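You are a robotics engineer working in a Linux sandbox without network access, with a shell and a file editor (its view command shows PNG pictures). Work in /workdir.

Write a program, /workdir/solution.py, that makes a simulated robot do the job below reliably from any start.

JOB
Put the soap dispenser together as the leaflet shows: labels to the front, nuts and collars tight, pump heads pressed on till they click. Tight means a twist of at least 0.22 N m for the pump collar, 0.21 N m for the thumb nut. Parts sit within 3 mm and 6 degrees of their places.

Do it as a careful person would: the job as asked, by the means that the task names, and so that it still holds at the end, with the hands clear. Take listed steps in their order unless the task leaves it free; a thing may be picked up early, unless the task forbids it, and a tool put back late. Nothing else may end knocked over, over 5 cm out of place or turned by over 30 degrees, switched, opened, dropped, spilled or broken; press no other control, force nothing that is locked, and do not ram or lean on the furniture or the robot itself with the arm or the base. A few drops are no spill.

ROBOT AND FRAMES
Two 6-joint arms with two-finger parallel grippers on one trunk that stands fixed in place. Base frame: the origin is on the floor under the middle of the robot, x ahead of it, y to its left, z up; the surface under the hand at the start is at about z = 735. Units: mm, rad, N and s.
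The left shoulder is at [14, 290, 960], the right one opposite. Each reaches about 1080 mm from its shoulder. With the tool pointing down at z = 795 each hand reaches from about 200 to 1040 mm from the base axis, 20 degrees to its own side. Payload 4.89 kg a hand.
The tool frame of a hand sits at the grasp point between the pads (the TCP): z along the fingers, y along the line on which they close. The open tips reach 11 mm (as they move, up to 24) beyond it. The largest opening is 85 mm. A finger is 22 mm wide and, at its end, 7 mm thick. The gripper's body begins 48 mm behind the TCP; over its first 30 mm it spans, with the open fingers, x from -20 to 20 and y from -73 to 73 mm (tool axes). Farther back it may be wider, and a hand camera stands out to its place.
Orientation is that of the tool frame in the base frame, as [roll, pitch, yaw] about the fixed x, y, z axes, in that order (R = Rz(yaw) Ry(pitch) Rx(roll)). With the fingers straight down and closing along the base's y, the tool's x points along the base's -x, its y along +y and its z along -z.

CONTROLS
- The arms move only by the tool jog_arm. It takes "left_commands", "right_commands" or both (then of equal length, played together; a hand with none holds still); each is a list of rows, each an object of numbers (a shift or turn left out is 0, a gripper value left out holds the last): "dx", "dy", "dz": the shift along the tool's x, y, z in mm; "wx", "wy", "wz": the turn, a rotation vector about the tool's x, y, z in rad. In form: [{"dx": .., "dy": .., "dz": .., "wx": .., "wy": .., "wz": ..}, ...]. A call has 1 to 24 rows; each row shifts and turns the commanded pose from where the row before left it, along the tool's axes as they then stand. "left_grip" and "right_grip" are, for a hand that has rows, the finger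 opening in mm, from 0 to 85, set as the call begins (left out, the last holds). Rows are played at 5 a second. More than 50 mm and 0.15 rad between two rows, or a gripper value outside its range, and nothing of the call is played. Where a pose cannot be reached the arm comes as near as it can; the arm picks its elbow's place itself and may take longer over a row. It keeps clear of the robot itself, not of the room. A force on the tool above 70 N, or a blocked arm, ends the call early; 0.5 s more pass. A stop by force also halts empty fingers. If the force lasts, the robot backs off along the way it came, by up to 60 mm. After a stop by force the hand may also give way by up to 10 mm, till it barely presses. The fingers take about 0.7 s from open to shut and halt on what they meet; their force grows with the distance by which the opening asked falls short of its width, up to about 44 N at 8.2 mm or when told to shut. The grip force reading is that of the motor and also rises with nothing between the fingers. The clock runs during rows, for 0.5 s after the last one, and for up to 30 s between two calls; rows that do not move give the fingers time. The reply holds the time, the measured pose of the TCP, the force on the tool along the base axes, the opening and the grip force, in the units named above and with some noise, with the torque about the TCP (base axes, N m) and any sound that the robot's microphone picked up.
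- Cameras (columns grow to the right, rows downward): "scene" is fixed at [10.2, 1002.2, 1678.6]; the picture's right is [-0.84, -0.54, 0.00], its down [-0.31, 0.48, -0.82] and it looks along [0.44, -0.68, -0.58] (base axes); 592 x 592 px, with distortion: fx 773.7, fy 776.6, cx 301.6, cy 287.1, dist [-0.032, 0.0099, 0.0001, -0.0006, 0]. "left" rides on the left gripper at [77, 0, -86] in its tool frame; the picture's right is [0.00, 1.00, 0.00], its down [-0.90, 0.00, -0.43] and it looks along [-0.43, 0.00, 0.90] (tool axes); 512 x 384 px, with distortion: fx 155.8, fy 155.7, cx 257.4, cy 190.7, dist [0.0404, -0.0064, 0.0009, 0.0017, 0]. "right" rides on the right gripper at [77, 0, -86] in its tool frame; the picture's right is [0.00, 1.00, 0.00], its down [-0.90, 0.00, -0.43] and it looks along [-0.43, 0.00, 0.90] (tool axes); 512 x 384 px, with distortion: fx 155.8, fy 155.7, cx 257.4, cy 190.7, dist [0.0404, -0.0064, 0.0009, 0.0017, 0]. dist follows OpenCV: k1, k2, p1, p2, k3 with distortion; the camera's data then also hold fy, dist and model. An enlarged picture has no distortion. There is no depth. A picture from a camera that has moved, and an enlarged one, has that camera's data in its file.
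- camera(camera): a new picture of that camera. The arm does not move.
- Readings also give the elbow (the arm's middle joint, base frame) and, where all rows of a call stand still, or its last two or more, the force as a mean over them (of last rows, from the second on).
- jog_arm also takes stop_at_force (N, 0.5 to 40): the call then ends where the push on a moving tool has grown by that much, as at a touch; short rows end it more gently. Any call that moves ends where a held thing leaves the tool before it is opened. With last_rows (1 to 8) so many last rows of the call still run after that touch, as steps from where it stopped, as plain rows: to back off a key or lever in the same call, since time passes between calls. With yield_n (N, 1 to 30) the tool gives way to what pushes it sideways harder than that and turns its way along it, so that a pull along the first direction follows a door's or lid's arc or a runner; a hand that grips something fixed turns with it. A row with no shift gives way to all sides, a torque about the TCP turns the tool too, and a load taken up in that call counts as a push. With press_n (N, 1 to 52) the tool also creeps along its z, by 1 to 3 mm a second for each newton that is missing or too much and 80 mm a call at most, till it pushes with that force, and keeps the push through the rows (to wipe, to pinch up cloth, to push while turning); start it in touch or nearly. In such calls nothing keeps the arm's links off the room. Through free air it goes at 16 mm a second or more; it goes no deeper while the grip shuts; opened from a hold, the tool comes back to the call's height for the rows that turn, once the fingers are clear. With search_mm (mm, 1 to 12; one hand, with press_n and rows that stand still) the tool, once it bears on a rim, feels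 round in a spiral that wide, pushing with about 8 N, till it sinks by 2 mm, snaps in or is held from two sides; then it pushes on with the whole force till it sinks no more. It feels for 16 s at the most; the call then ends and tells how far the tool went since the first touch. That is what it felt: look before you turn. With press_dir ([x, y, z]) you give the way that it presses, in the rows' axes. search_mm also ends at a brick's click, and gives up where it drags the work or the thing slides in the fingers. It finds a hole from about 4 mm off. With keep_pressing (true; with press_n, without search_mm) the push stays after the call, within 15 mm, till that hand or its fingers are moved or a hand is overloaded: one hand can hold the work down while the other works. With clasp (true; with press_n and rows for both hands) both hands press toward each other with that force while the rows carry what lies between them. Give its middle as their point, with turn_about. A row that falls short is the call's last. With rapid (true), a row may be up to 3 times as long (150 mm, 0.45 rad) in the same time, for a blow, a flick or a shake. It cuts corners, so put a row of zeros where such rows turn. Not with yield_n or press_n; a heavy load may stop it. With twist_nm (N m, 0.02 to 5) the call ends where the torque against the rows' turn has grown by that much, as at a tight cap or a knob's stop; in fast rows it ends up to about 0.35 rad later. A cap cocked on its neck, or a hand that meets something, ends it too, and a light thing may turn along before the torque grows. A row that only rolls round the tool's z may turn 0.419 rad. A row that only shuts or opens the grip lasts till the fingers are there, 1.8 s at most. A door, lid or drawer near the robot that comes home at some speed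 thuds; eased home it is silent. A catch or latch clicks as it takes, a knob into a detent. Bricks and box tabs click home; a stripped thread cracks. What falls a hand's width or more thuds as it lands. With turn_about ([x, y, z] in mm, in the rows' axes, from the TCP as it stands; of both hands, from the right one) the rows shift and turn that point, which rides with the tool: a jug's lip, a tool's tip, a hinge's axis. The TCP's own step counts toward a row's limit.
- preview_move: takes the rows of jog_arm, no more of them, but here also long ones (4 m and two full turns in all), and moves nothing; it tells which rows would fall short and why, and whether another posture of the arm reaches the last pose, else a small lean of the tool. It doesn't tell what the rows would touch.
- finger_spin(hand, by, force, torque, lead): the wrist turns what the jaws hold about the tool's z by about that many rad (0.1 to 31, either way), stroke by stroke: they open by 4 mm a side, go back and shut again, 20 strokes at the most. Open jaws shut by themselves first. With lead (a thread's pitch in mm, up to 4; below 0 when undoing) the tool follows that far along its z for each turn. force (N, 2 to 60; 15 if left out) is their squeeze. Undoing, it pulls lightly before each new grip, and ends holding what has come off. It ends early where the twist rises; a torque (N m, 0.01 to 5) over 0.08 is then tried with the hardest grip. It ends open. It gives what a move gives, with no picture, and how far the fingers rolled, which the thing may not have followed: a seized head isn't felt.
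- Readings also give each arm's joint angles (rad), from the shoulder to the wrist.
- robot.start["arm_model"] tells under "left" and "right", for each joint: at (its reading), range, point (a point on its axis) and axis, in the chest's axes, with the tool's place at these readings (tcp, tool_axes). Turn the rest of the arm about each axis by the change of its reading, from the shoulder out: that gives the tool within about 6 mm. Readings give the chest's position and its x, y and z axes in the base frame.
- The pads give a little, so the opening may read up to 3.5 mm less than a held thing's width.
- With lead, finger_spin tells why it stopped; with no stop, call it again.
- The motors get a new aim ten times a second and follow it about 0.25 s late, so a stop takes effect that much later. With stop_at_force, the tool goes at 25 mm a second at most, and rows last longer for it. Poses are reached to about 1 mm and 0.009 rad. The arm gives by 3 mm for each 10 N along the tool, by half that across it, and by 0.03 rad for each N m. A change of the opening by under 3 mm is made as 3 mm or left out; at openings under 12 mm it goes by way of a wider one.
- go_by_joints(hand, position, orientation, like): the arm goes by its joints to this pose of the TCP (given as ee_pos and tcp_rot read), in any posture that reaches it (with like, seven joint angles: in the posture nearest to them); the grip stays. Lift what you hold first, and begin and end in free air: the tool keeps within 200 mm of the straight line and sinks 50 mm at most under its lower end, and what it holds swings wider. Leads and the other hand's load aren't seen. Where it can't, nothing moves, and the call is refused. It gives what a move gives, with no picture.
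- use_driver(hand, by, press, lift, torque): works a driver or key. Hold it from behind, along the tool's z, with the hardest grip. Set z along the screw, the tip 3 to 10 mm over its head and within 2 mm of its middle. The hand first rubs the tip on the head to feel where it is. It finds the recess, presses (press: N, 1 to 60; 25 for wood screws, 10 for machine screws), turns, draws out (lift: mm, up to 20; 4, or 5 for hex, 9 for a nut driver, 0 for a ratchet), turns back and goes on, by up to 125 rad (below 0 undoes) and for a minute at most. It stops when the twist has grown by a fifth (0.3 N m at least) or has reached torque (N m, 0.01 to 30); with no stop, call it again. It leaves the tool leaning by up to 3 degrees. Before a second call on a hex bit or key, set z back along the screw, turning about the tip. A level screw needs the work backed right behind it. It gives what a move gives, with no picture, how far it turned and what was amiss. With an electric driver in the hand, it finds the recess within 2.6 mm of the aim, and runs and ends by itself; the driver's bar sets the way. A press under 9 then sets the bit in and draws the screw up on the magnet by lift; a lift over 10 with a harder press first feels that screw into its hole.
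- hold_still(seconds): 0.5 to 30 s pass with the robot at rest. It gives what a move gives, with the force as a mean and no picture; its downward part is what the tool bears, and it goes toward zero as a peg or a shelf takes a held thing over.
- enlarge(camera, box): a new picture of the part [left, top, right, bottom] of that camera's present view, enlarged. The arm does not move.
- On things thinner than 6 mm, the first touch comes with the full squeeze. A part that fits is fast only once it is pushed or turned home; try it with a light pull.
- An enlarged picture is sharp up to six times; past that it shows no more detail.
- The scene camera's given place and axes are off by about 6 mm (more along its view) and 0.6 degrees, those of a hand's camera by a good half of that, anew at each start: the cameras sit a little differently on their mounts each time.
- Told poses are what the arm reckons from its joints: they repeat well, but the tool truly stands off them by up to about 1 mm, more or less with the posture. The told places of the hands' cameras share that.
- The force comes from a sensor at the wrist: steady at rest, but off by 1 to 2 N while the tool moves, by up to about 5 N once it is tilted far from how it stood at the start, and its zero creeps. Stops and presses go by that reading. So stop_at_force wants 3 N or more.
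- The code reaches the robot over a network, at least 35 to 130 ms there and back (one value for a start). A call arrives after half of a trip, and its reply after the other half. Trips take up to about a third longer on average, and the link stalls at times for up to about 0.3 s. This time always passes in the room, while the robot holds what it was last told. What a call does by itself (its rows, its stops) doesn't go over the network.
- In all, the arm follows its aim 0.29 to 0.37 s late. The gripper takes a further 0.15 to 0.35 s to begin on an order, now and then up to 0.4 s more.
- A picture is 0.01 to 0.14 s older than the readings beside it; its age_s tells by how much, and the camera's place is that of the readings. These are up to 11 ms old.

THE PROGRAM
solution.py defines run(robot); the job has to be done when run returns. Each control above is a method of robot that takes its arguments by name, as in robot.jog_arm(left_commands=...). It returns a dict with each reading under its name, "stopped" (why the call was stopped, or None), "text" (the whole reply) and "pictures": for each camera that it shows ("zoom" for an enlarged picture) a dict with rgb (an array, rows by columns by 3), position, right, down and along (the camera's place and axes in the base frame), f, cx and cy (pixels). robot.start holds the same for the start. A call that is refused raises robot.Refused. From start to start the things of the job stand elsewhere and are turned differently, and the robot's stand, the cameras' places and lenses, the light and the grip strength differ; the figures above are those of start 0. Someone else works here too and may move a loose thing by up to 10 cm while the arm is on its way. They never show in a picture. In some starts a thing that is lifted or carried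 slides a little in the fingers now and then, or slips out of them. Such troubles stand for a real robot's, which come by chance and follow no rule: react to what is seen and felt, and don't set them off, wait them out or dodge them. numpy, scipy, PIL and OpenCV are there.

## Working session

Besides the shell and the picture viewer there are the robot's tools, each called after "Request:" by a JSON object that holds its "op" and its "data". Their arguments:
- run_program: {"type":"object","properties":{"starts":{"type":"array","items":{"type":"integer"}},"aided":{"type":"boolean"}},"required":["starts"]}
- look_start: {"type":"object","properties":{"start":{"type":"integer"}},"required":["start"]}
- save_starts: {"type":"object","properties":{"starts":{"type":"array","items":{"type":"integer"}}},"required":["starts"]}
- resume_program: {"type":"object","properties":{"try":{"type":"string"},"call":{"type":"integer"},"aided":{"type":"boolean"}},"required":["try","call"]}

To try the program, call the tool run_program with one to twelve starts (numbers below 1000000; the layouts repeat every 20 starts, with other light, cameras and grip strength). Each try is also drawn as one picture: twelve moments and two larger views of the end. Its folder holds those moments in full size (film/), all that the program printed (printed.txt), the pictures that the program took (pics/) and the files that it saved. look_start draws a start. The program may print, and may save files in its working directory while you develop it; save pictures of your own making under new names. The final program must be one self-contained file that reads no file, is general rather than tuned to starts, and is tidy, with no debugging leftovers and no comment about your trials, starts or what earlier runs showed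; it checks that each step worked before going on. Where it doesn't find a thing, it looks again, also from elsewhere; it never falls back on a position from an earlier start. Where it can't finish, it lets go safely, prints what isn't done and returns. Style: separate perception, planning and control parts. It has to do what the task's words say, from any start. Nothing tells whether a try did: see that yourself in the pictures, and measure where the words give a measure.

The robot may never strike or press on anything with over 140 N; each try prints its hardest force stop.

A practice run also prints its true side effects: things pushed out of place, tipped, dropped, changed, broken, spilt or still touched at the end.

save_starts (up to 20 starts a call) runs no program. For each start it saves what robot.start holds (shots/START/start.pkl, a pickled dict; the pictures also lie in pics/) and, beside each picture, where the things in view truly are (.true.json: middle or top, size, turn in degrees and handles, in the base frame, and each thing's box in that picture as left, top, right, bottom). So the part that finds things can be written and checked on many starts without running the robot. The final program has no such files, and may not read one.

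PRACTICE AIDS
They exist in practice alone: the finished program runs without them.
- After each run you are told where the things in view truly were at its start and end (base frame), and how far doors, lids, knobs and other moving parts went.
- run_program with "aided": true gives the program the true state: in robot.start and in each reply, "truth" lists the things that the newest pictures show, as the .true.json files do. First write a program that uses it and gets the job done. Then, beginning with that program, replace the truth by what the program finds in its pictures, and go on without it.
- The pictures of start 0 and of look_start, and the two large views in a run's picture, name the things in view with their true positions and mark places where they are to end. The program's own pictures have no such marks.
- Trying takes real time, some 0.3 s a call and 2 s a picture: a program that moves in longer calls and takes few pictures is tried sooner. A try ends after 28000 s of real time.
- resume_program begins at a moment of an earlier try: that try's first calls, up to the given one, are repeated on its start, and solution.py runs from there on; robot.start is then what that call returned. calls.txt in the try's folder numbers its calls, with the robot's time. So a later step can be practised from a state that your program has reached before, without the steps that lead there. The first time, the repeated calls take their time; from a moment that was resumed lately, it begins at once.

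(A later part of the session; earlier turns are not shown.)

View /workdir/runs/036_start504/film.png

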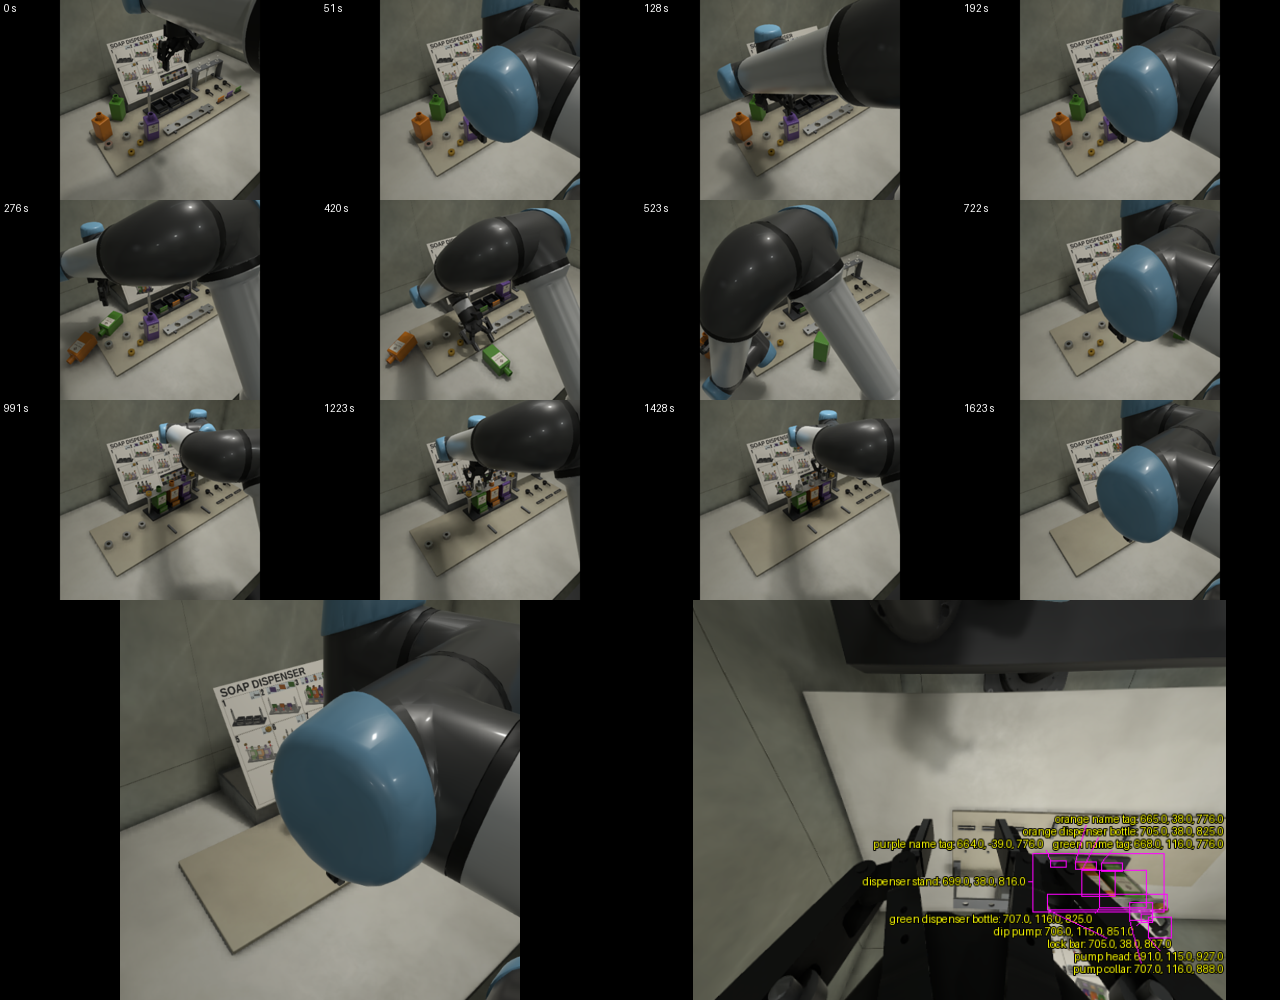

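```bash
cd /workdir && cat > dev/ends.py <<'E'
import glob,os,cv2,sys,numpy as np
for k,name in ((-2,'a'),(-1,'b')):
    ims=[]
    for d in sorted(glob.glob('/workdir/runs/%s_start*'%sys.argv[1])):
        f=sorted(glob.glob(d+'/pics/*_zoom.png'),key=lambda f:int(os.path.basename(f).split('_')[0]))[k]
        im=(255*(cv2.imread(f)/255.)**.7).astype(np.uint8); cv2.putText(im,d[-3:],(4,18),0,.6,(255,0,0),2); ims.append(im if k==-2 else cv2.resize(im,None,fx=.5,fy=.5))
    while len(ims)%4: ims.append(ims[0]*0)
    cv2.imwrite('/workdir/viz/%s.png'%name,np.vstack([np.hstack(ims[i:i+4]) for i in range(0,len(ims),4)]))
E
python3 dev/ends.py 036
```

```text
(no output)
```

View /workdir/viz/a.png

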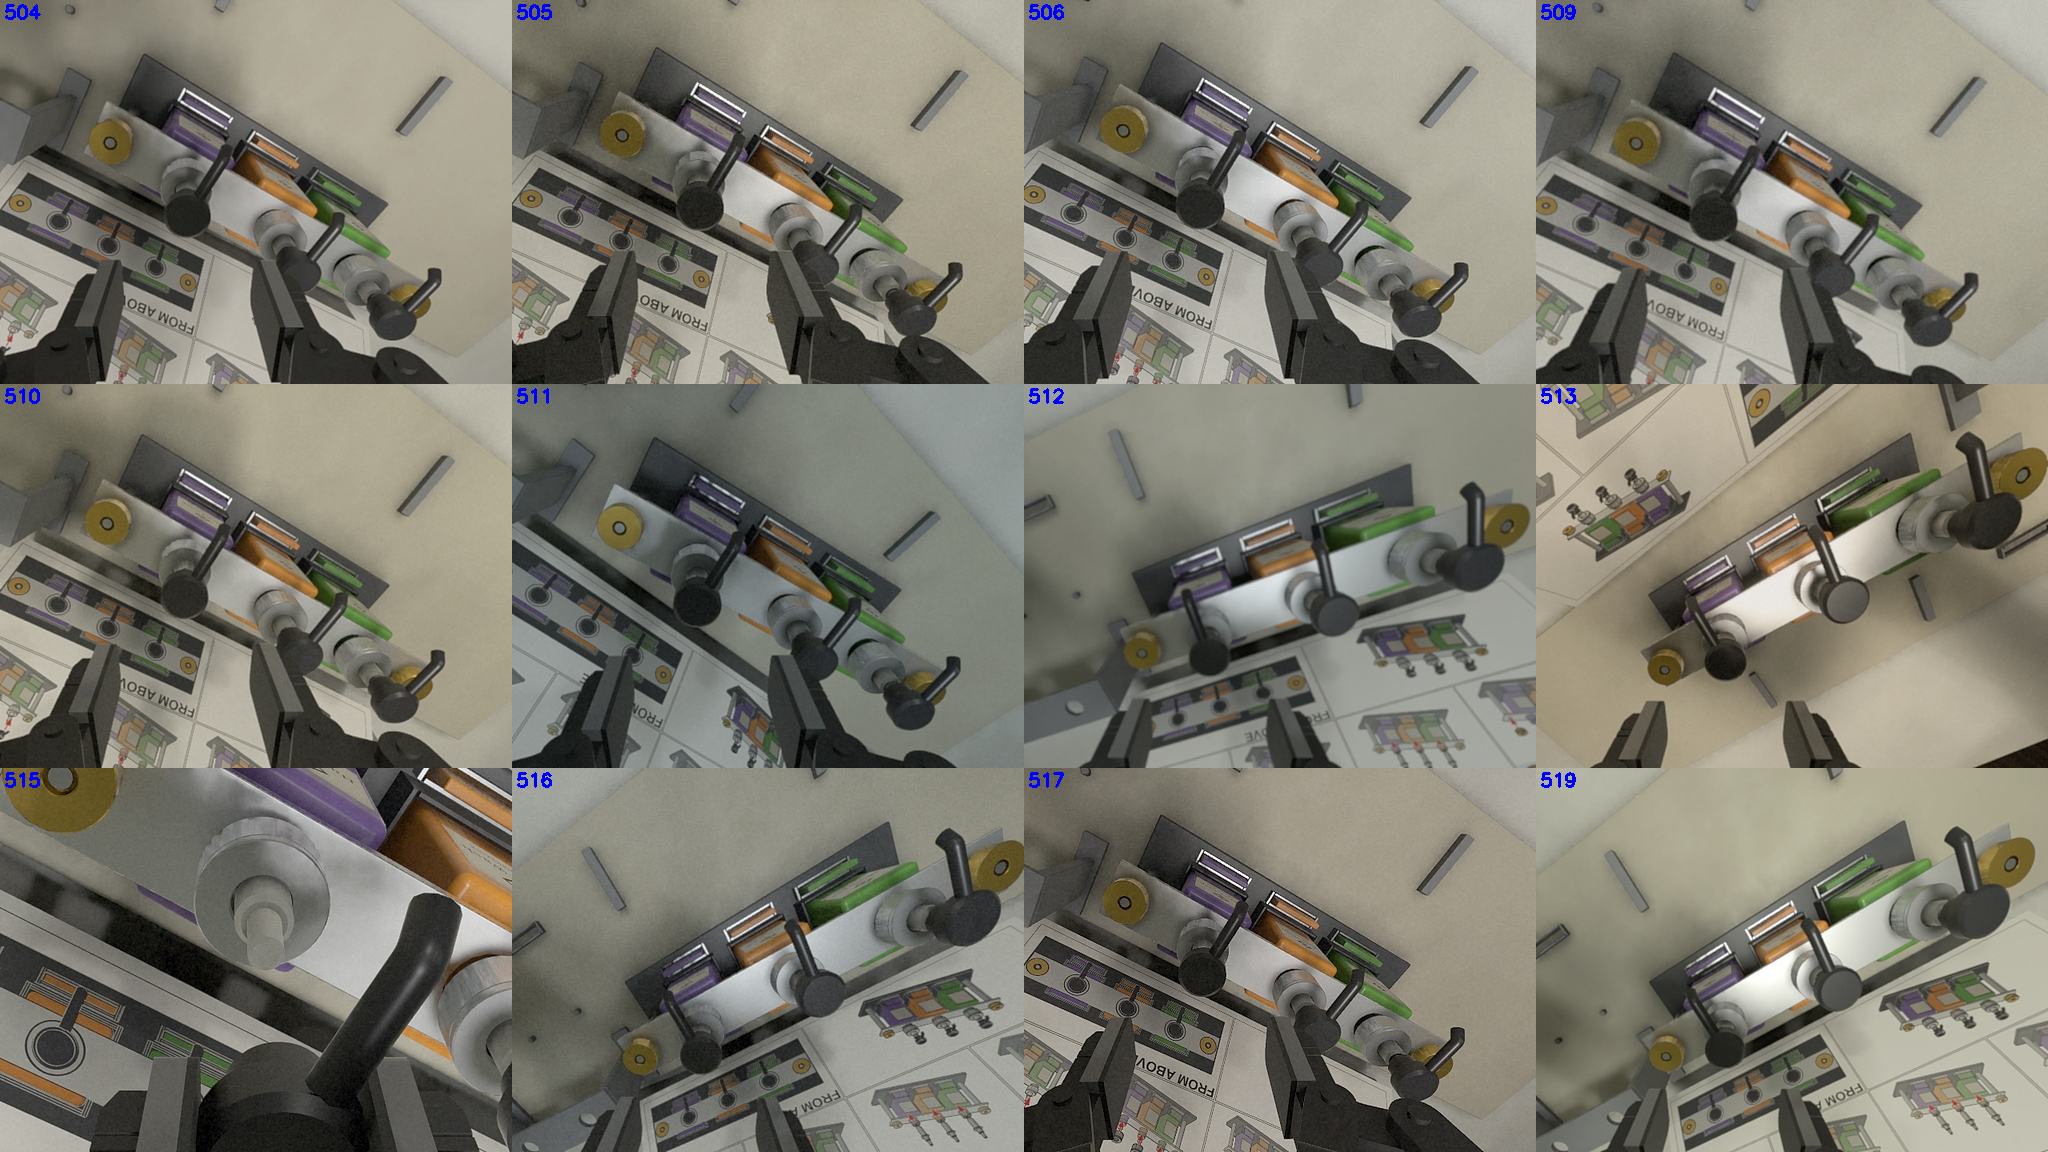

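```bash
cd /workdir && python3 - <<'E'
import glob,os,cv2,numpy as np
f=sorted(glob.glob('runs/036_start515/pics/*_zoom.png'),key=lambda f:int(os.path.basename(f).split('_')[0]))
cv2.imwrite('viz/a.png',(255*(np.hstack([cv2.imread(f[-3]),cv2.imread(f[-1])])/255.)**.7).astype(np.uint8))
E
cmp solution.py runs/036_start515/solution.py && echo same; grep -n "#" solution.py | grep -v "# ====" | grep -i "start\|trial\|run\b\|debug\|earlier" 
```

```text
same
```

View /workdir/viz/a.png

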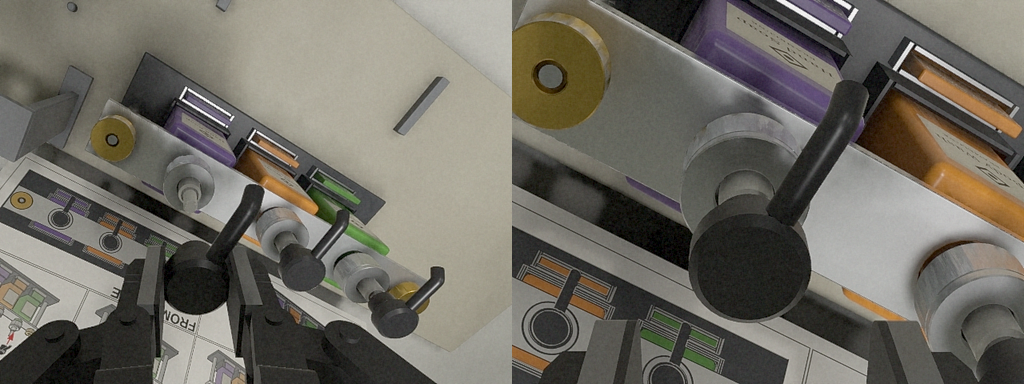

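Request:
{"op": "run_program", "data": {"starts": [600,601,602,603,607,608,614,618]}}

```text
start 600: the program ran to its end; ended at 1372 s after 721 calls; force stops 0; side effects: none; picture: runs/037_start600/film.png
truly, at the start (base frame, mm): dispenser stand middle [658.0, -78.0, 816.0], turned -90.0 degrees; green dispenser bottle middle [712.0, 221.0, 813.0], turned -94.0 degrees; dip pump middle [699.0, -302.0, 828.0], turned -90.0 degrees; green name tag middle [520.0, -453.0, 764.0], turned -90.0 degrees; orange dispenser bottle middle [574.0, 428.0, 762.0], turned 161.0 degrees; dip pump middle [700.0, -377.0, 828.0], turned -90.0 degrees; orange name tag middle [519.0, -303.0, 764.0], turned -90.0 degrees; purple dispenser bottle middle [661.0, 424.0, 762.0], turned 2.0 degrees; dip pump middle [700.0, -452.0, 828.0], turned -90.0 degrees; purple name tag middle [520.0, -378.0, 764.0], turned -90.0 degrees; lock bar middle [518.0, -78.0, 759.0], turned -90.0 degrees; pump collar middle [602.0, 220.0, 757.0], turned -90.0 degrees; pump head middle [599.0, -303.0, 758.0], turned -90.0 degrees; pump collar middle [602.0, 305.0, 757.0], turned -90.0 degrees; pump head middle [599.0, -378.0, 758.0], turned -90.0 degrees; pump collar middle [602.0, 135.0, 757.0], turned -90.0 degrees
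truly, at the end (base frame, mm): dispenser stand middle [658.0, -77.0, 816.0], turned -90.0 degrees; green dispenser bottle middle [663.0, 1.0, 825.0], turned -90.0 degrees; dip pump middle [663.0, 1.0, 851.0], turned -59.0 degrees; green name tag middle [625.0, 1.0, 776.0], turned -90.0 degrees; orange dispenser bottle middle [664.0, -77.0, 825.0], turned -90.0 degrees; dip pump middle [663.0, -77.0, 851.0], turned -58.0 degrees; orange name tag middle [625.0, -77.0, 776.0], turned -90.0 degrees; purple dispenser bottle middle [664.0, -155.0, 825.0], turned -91.0 degrees; dip pump middle [664.0, -155.0, 851.0], turned -61.0 degrees; purple name tag middle [625.0, -155.0, 776.0], turned -90.0 degrees; lock bar middle [663.0, -78.0, 867.0], turned -90.0 degrees; pump collar middle [664.0, -155.0, 888.0], turned -156.0 degrees; pump head middle [647.0, 1.0, 927.0], turned -89.0 degrees; pump collar middle [663.0, 1.0, 888.0], turned -141.0 degrees; pump head middle [648.0, -77.0, 927.0], turned -90.0 degrees; pump collar middle [664.0, -77.0, 888.0], turned -109.0 degrees
Trying again: the pump collar isn't where it should be.

start 601: the program ran to its end; ended at 1679 s after 907 calls; force stops 0; side effects: none; picture: runs/037_start601/film.png
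truly, at the start (base frame, mm): dispenser stand middle [750.0, 28.0, 816.0], turned 92.0 degrees; green dispenser bottle middle [623.0, 511.0, 762.0], turned -63.0 degrees; dip pump middle [840.0, -207.0, 828.0], turned -90.0 degrees; green name tag middle [660.0, -357.0, 764.0], turned -90.0 degrees; orange dispenser bottle middle [861.0, 339.0, 813.0], turned -128.0 degrees; dip pump middle [840.0, -282.0, 828.0], turned -90.0 degrees; orange name tag middle [660.0, -207.0, 764.0], turned -90.0 degrees; purple dispenser bottle middle [515.0, 310.0, 762.0], turned -176.0 degrees; dip pump middle [840.0, -357.0, 828.0], turned -90.0 degrees; purple name tag middle [660.0, -282.0, 764.0], turned -90.0 degrees; lock bar middle [660.0, 18.0, 759.0], turned -90.0 degrees; pump collar middle [745.0, 316.0, 757.0], turned -90.0 degrees; pump head middle [740.0, -207.0, 758.0], turned -90.0 degrees; pump collar middle [745.0, 401.0, 757.0], turned -90.0 degrees; pump head middle [740.0, -282.0, 758.0], turned -90.0 degrees; pump collar middle [745.0, 231.0, 757.0], turned -90.0 degrees
truly, at the end (base frame, mm): dispenser stand middle [750.0, 29.0, 816.0], turned 92.0 degrees; green dispenser bottle middle [748.0, -49.0, 825.0], turned 91.0 degrees; dip pump middle [748.0, -49.0, 851.0], turned -74.0 degrees; green name tag middle [786.0, -48.0, 776.0], turned 92.0 degrees; orange dispenser bottle middle [745.0, 28.0, 825.0], turned 90.0 degrees; dip pump middle [746.0, 29.0, 851.0], turned -61.0 degrees; orange name tag middle [784.0, 30.0, 776.0], turned 91.0 degrees; purple dispenser bottle middle [743.0, 106.0, 825.0], turned 91.0 degrees; dip pump middle [744.0, 106.0, 851.0], turned -84.0 degrees; purple name tag middle [782.0, 108.0, 776.0], turned 92.0 degrees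; lock bar middle [746.0, 28.0, 867.0], turned -88.0 degrees; pump collar middle [748.0, -49.0, 888.0], turned -148.0 degrees; pump head middle [764.0, -49.0, 927.0], turned 92.0 degrees; pump collar middle [743.0, 106.0, 888.0], turned -155.0 degrees; pump head middle [761.0, 30.0, 927.0], turned 92.0 degrees; pump collar middle [745.0, 28.0, 888.0], turned -156.0 degrees
Trying again: the purple name tag slipped out of the fingers.

start 602: the program ran to its end; ended at 1295 s after 726 calls; force stops 0; side effects: none; picture: runs/037_start602/film.png
truly, at the start (base frame, mm): dispenser stand middle [675.0, 19.0, 816.0], turned -85.0 degrees; green dispenser bottle middle [683.0, 319.0, 813.0], turned -85.0 degrees; dip pump middle [736.0, -202.0, 828.0], turned -85.0 degrees; green name tag middle [570.0, -368.0, 764.0], turned -85.0 degrees; orange dispenser bottle middle [656.0, 419.0, 813.0], turned 150.0 degrees; dip pump middle [743.0, -276.0, 828.0], turned -85.0 degrees; orange name tag middle [557.0, -218.0, 764.0], turned -85.0 degrees; purple dispenser bottle middle [503.0, 516.0, 762.0], turned -168.0 degrees; dip pump middle [750.0, -351.0, 828.0], turned -85.0 degrees; purple name tag middle [563.0, -293.0, 764.0], turned -85.0 degrees; lock bar middle [536.0, 6.0, 759.0], turned -85.0 degrees; pump collar middle [593.0, 310.0, 757.0], turned -85.0 degrees; pump head middle [636.0, -211.0, 758.0], turned -85.0 degrees; pump collar middle [585.0, 395.0, 757.0], turned -85.0 degrees; pump head middle [643.0, -286.0, 758.0], turned -85.0 degrees; pump collar middle [618.0, 213.0, 757.0], turned 70.0 degrees
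truly, at the end (base frame, mm): dispenser stand middle [675.0, 19.0, 816.0], turned -85.0 degrees; green dispenser bottle middle [673.0, 96.0, 825.0], turned -85.0 degrees; dip pump middle [674.0, 96.0, 851.0], turned -54.0 degrees; green name tag middle [635.0, 92.0, 776.0], turned -85.0 degrees; orange dispenser bottle middle [681.0, 19.0, 825.0], turned -85.0 degrees; dip pump middle [681.0, 19.0, 851.0], turned -58.0 degrees; orange name tag middle [642.0, 15.0, 776.0], turned -83.0 degrees; purple dispenser bottle middle [688.0, -59.0, 825.0], turned -85.0 degrees; dip pump middle [688.0, -59.0, 851.0], turned -55.0 degrees; purple name tag middle [650.0, -63.0, 776.0], turned -85.0 degrees; lock bar middle [681.0, 18.0, 867.0], turned -84.0 degrees; pump collar middle [681.0, 19.0, 888.0], turned -117.0 degrees; pump head middle [658.0, 95.0, 927.0], turned -85.0 degrees; pump collar middle [688.0, -59.0, 888.0], turned -146.0 degrees; pump head middle [666.0, 18.0, 927.0], turned -86.0 degrees; pump collar middle [673.0, 96.0, 888.0], turned 36.0 degrees
Trying again: the thumb nut isn't where it should be.

start 603: the program ran to its end; ended at 1382 s after 703 calls; force stops 0; side effects: none; picture: runs/037_start603/film.png
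truly, at the start (base frame, mm): dispenser stand middle [661.0, -11.0, 816.0], turned -88.0 degrees; green dispenser bottle middle [734.0, 289.0, 813.0], turned 152.0 degrees; dip pump middle [708.0, -235.0, 828.0], turned -88.0 degrees; green name tag middle [532.0, -390.0, 764.0], turned -88.0 degrees; orange dispenser bottle middle [652.0, 493.0, 762.0], turned -70.0 degrees; dip pump middle [710.0, -310.0, 828.0], turned -88.0 degrees; orange name tag middle [528.0, -241.0, 764.0], turned -88.0 degrees; purple dispenser bottle middle [690.0, 202.0, 813.0], turned -88.0 degrees; dip pump middle [712.0, -385.0, 828.0], turned -88.0 degrees; purple name tag middle [530.0, -315.0, 764.0], turned -88.0 degrees; lock bar middle [521.0, -16.0, 759.0], turned -88.0 degrees; pump collar middle [622.0, 265.0, 757.0], turned 88.0 degrees; pump head middle [607.0, -238.0, 758.0], turned -88.0 degrees; pump collar middle [612.0, 384.0, 757.0], turned 126.0 degrees; pump head middle [610.0, -313.0, 758.0], turned -88.0 degrees; pump collar middle [606.0, 185.0, 757.0], turned 33.0 degrees
truly, at the end (base frame, mm): dispenser stand middle [662.0, -11.0, 816.0], turned -88.0 degrees; green dispenser bottle middle [665.0, 67.0, 825.0], turned -89.0 degrees; dip pump middle [665.0, 67.0, 851.0], turned -61.0 degrees; green name tag middle [626.0, 65.0, 776.0], turned -88.0 degrees; orange dispenser bottle middle [667.0, -11.0, 825.0], turned -88.0 degrees; dip pump middle [667.0, -11.0, 851.0], turned -56.0 degrees; orange name tag middle [629.0, -12.0, 776.0], turned -88.0 degrees; purple dispenser bottle middle [670.0, -89.0, 825.0], turned -88.0 degrees; dip pump middle [670.0, -89.0, 851.0], turned -60.0 degrees; purple name tag middle [631.0, -91.0, 776.0], turned -88.0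 degrees; lock bar middle [667.0, -12.0, 867.0], turned -88.0 degrees; pump collar middle [670.0, -89.0, 888.0], turned -11.0 degrees; pump head middle [649.0, 67.0, 927.0], turned -88.0 degrees; pump collar middle [667.0, -11.0, 888.0], turned 60.0 degrees; pump head middle [652.0, -11.0, 927.0], turned -88.0 degrees; pump collar middle [665.0, 67.0, 888.0], turned -17.0 degrees
Trying again: the purple name tag slipped out of the fingers.
Trying again: the lock bar slipped out of the fingers.
Trying again: the pump collar isn't where it should be.

start 607: the program ran to its end; ended at 1288 s after 711 calls; force stops 0; side effects: none; picture: runs/037_start607/film.png
truly, at the start (base frame, mm): dispenser stand middle [696.0, -25.0, 816.0], turned -91.0 degrees; green dispenser bottle middle [422.0, 193.0, 762.0], turned 77.0 degrees; dip pump middle [731.0, -251.0, 828.0], turned -91.0 degrees; green name tag middle [549.0, -398.0, 764.0], turned -91.0 degrees; orange dispenser bottle middle [744.0, 321.0, 813.0], turned -55.0 degrees; dip pump middle [730.0, -326.0, 828.0], turned -91.0 degrees; orange name tag middle [551.0, -248.0, 764.0], turned -91.0 degrees; purple dispenser bottle middle [738.0, 228.0, 813.0], turned -6.0 degrees; dip pump middle [729.0, -401.0, 828.0], turned -91.0 degrees; purple name tag middle [550.0, -323.0, 764.0], turned -91.0 degrees; lock bar middle [556.0, -23.0, 759.0], turned -91.0 degrees; pump collar middle [646.0, 274.0, 757.0], turned -91.0 degrees; pump head middle [631.0, -249.0, 758.0], turned -91.0 degrees; pump collar middle [664.0, 334.0, 757.0], turned -111.0 degrees; pump head middle [630.0, -324.0, 758.0], turned -91.0 degrees; pump collar middle [645.0, 189.0, 757.0], turned -91.0 degrees
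truly, at the end (base frame, mm): dispenser stand middle [696.0, -25.0, 816.0], turned -91.0 degrees; green dispenser bottle middle [703.0, 53.0, 825.0], turned -92.0 degrees; dip pump middle [703.0, 52.0, 851.0], turned -65.0 degrees; green name tag middle [664.0, 53.0, 776.0], turned -91.0 degrees; orange dispenser bottle middle [701.0, -25.0, 825.0], turned -92.0 degrees; dip pump middle [701.0, -25.0, 851.0], turned -62.0 degrees; orange name tag middle [662.0, -25.0, 776.0], turned -90.0 degrees; purple dispenser bottle middle [700.0, -103.0, 825.0], turned -92.0 degrees; dip pump middle [700.0, -104.0, 851.0], turned -66.0 degrees; purple name tag middle [661.0, -102.0, 776.0], turned -91.0 degrees; lock bar middle [701.0, -26.0, 867.0], turned -91.0 degrees; pump collar middle [701.0, -25.0, 888.0], turned -160.0 degrees; pump head middle [687.0, 53.0, 927.0], turned -91.0 degrees; pump collar middle [700.0, -103.0, 888.0], turned -162.0 degrees; pump head middle [686.0, -25.0, 927.0], turned -91.0 degrees; pump collar middle [703.0, 53.0, 888.0], turned -129.0 degrees

start 608: the program ran to its end; ended at 1315 s after 740 calls; force stops 0; side effects: none; picture: runs/037_start608/film.png
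truly, at the start (base frame, mm): dispenser stand middle [693.0, 59.0, 816.0], turned -91.0 degrees; green dispenser bottle middle [723.0, 282.0, 813.0], turned -153.0 degrees; dip pump middle [727.0, -167.0, 828.0], turned -91.0 degrees; green name tag middle [543.0, -312.0, 764.0], turned -91.0 degrees; orange dispenser bottle middle [862.0, 445.0, 762.0], turned -162.0 degrees; dip pump middle [725.0, -242.0, 828.0], turned -91.0 degrees; orange name tag middle [547.0, -162.0, 764.0], turned -91.0 degrees; purple dispenser bottle middle [429.0, 512.0, 762.0], turned -19.0 degrees; dip pump middle [723.0, -317.0, 828.0], turned -91.0 degrees; purple name tag middle [545.0, -237.0, 764.0], turned -91.0 degrees; lock bar middle [553.0, 63.0, 759.0], turned -91.0 degrees; pump collar middle [631.0, 347.0, 757.0], turned 57.0 degrees; pump head middle [627.0, -164.0, 758.0], turned -91.0 degrees; pump collar middle [629.0, 444.0, 757.0], turned -122.0 degrees; pump head middle [625.0, -239.0, 758.0], turned -91.0 degrees; pump collar middle [643.0, 274.0, 757.0], turned -91.0 degrees
truly, at the end (base frame, mm): dispenser stand middle [693.0, 59.0, 816.0], turned -91.0 degrees; green dispenser bottle middle [700.0, 137.0, 825.0], turned -92.0 degrees; dip pump middle [700.0, 137.0, 851.0], turned -75.0 degrees; green name tag middle [661.0, 138.0, 776.0], turned -92.0 degrees; orange dispenser bottle middle [698.0, 59.0, 825.0], turned -92.0 degrees; dip pump middle [698.0, 59.0, 851.0], turned -65.0 degrees; orange name tag middle [659.0, 60.0, 776.0], turned -90.0 degrees; purple dispenser bottle middle [696.0, -19.0, 825.0], turned -92.0 degrees; dip pump middle [696.0, -18.0, 851.0], turned -54.0 degrees; purple name tag middle [657.0, -18.0, 776.0], turned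 -91.0 degrees; lock bar middle [698.0, 59.0, 867.0], turned -91.0 degrees; pump collar middle [698.0, 59.0, 888.0], turned 32.0 degrees; pump head middle [685.0, 137.0, 927.0], turned -90.0 degrees; pump collar middle [696.0, -19.0, 888.0], turned 155.0 degrees; pump head middle [682.0, 59.0, 927.0], turned -91.0 degrees; pump collar middle [700.0, 137.0, 888.0], turned -145.0 degrees

start 614: the program ran to its end; ended at 1166 s after 663 calls; force stops 0; side effects: none; picture: runs/037_start614/film.png
truly, at the start (base frame, mm): dispenser stand middle [792.0, 137.0, 816.0], turned -88.0 degrees; green dispenser bottle middle [597.0, 533.0, 813.0], turned -95.0 degrees; dip pump middle [838.0, -87.0, 828.0], turned -88.0 degrees; green name tag middle [663.0, -242.0, 764.0], turned -88.0 degrees; orange dispenser bottle middle [843.0, 530.0, 813.0], turned 25.0 degrees; dip pump middle [841.0, -162.0, 828.0], turned -88.0 degrees; orange name tag middle [659.0, -92.0, 764.0], turned -88.0 degrees; purple dispenser bottle middle [820.0, 351.0, 813.0], turned -88.0 degrees; dip pump middle [843.0, -237.0, 828.0], turned -88.0 degrees; purple name tag middle [661.0, -167.0, 764.0], turned -88.0 degrees; lock bar middle [652.0, 133.0, 759.0], turned -88.0 degrees; pump collar middle [728.0, 433.0, 757.0], turned -88.0 degrees; pump head middle [738.0, -90.0, 758.0], turned -88.0 degrees; pump collar middle [725.0, 518.0, 757.0], turned -88.0 degrees; pump head middle [740.0, -165.0, 758.0], turned -88.0 degrees; pump collar middle [739.0, 355.0, 757.0], turned -35.0 degrees
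truly, at the end (base frame, mm): dispenser stand middle [792.0, 137.0, 816.0], turned -88.0 degrees; green dispenser bottle middle [795.0, 215.0, 825.0], turned -89.0 degrees; dip pump middle [796.0, 215.0, 851.0], turned -58.0 degrees; green name tag middle [756.0, 214.0, 776.0], turned -88.0 degrees; orange dispenser bottle middle [797.0, 137.0, 825.0], turned -89.0 degrees; dip pump middle [797.0, 138.0, 851.0], turned -61.0 degrees; orange name tag middle [759.0, 136.0, 776.0], turned -87.0 degrees; purple dispenser bottle middle [800.0, 59.0, 825.0], turned -89.0 degrees; dip pump middle [800.0, 59.0, 851.0], turned -58.0 degrees; purple name tag middle [760.0, 58.0, 776.0], turned -88.0 degrees; lock bar middle [797.0, 136.0, 867.0], turned -88.0 degrees; pump collar middle [797.0, 137.0, 888.0], turned -123.0 degrees; pump head middle [780.0, 215.0, 927.0], turned -88.0 degrees; pump collar middle [800.0, 59.0, 888.0], turned -153.0 degrees; pump head middle [781.0, 137.0, 929.0], turned -87.0 degrees; pump collar middle [795.0, 215.0, 888.0], turned -70.0 degrees

start 618: the program ran to its end; ended at 1210 s after 681 calls; force stops 0; side effects: none; picture: runs/037_start618/film.png
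truly, at the start (base frame, mm): dispenser stand middle [724.0, -81.0, 816.0], turned -92.0 degrees; green dispenser bottle middle [548.0, 445.0, 762.0], turned -102.0 degrees; dip pump middle [758.0, -307.0, 828.0], turned -92.0 degrees; green name tag middle [574.0, -452.0, 764.0], turned -92.0 degrees; orange dispenser bottle middle [799.0, 237.0, 813.0], turned -95.0 degrees; dip pump middle [756.0, -382.0, 828.0], turned -92.0 degrees; orange name tag middle [578.0, -302.0, 764.0], turned -92.0 degrees; purple dispenser bottle middle [746.0, 317.0, 813.0], turned -98.0 degrees; dip pump middle [754.0, -457.0, 828.0], turned -92.0 degrees; purple name tag middle [576.0, -377.0, 764.0], turned -92.0 degrees; lock bar middle [584.0, -77.0, 759.0], turned -92.0 degrees; pump collar middle [677.0, 219.0, 757.0], turned -92.0 degrees; pump head middle [674.0, -327.0, 758.0], turned 67.0 degrees; pump collar middle [670.0, 290.0, 757.0], turned 15.0 degrees; pump head middle [655.0, -379.0, 758.0], turned -92.0 degrees; pump collar middle [684.0, 123.0, 757.0], turned 130.0 degrees
truly, at the end (base frame, mm): dispenser stand middle [724.0, -80.0, 816.0], turned -91.0 degrees; green dispenser bottle middle [731.0, -2.0, 825.0], turned -91.0 degrees; dip pump middle [731.0, -2.0, 851.0], turned -61.0 degrees; green name tag middle [693.0, -2.0, 776.0], turned -91.0 degrees; orange dispenser bottle middle [729.0, -80.0, 825.0], turned -92.0 degrees; dip pump middle [729.0, -80.0, 851.0], turned -78.0 degrees; orange name tag middle [691.0, -79.0, 776.0], turned -91.0 degrees; purple dispenser bottle middle [727.0, -158.0, 825.0], turned -92.0 degrees; dip pump middle [728.0, -159.0, 851.0], turned -62.0 degrees; purple name tag middle [689.0, -157.0, 776.0], turned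 -91.0 degrees; lock bar middle [729.0, -81.0, 867.0], turned -92.0 degrees; pump collar middle [729.0, -80.0, 888.0], turned -114.0 degrees; pump head middle [712.0, -158.0, 927.0], turned -92.0 degrees; pump collar middle [727.0, -158.0, 888.0], turned -38.0 degrees; pump head middle [716.0, -2.0, 927.0], turned -91.0 degrees; pump collar middle [731.0, -2.0, 888.0], turned 91.0 degrees
```

```bash
cd /workdir && python3 dev/ends.py 037; cmp solution.py runs/037_start618/solution.py && echo same; grep -c slipped runs/03[67]_start*/printed.txt | grep -v ":0"; grep -c "isn't where" runs/03[67]_start*/printed.txt | grep -v ":0"; grep -l "Not done\|Giving up" runs/03[67]_start*/printed.txt
```

```text
same
runs/036_start504/printed.txt:2
runs/036_start512/printed.txt:3
runs/036_start516/printed.txt:1
runs/037_start601/printed.txt:1
runs/037_start603/printed.txt:2
runs/036_start504/printed.txt:2
runs/036_start505/printed.txt:1
runs/036_start511/printed.txt:1
runs/036_start515/printed.txt:1
runs/036_start519/printed.txt:1
runs/037_start600/printed.txt:1
runs/037_start602/printed.txt:1
runs/037_start603/printed.txt:1
```

View /workdir/viz/a.png

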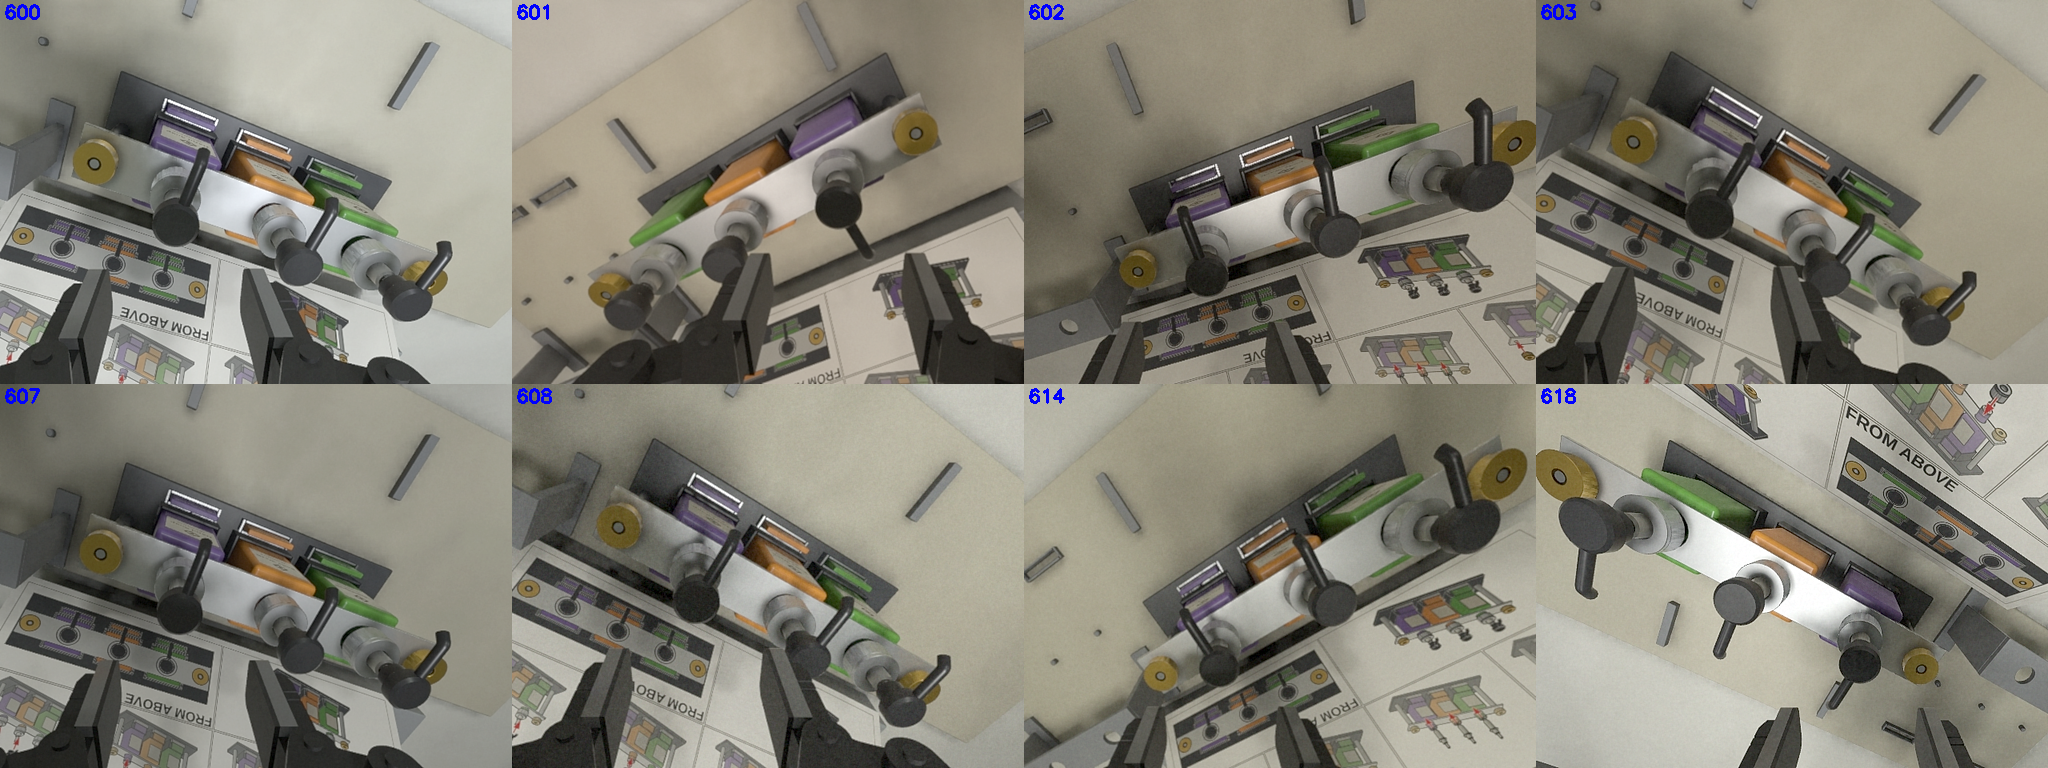

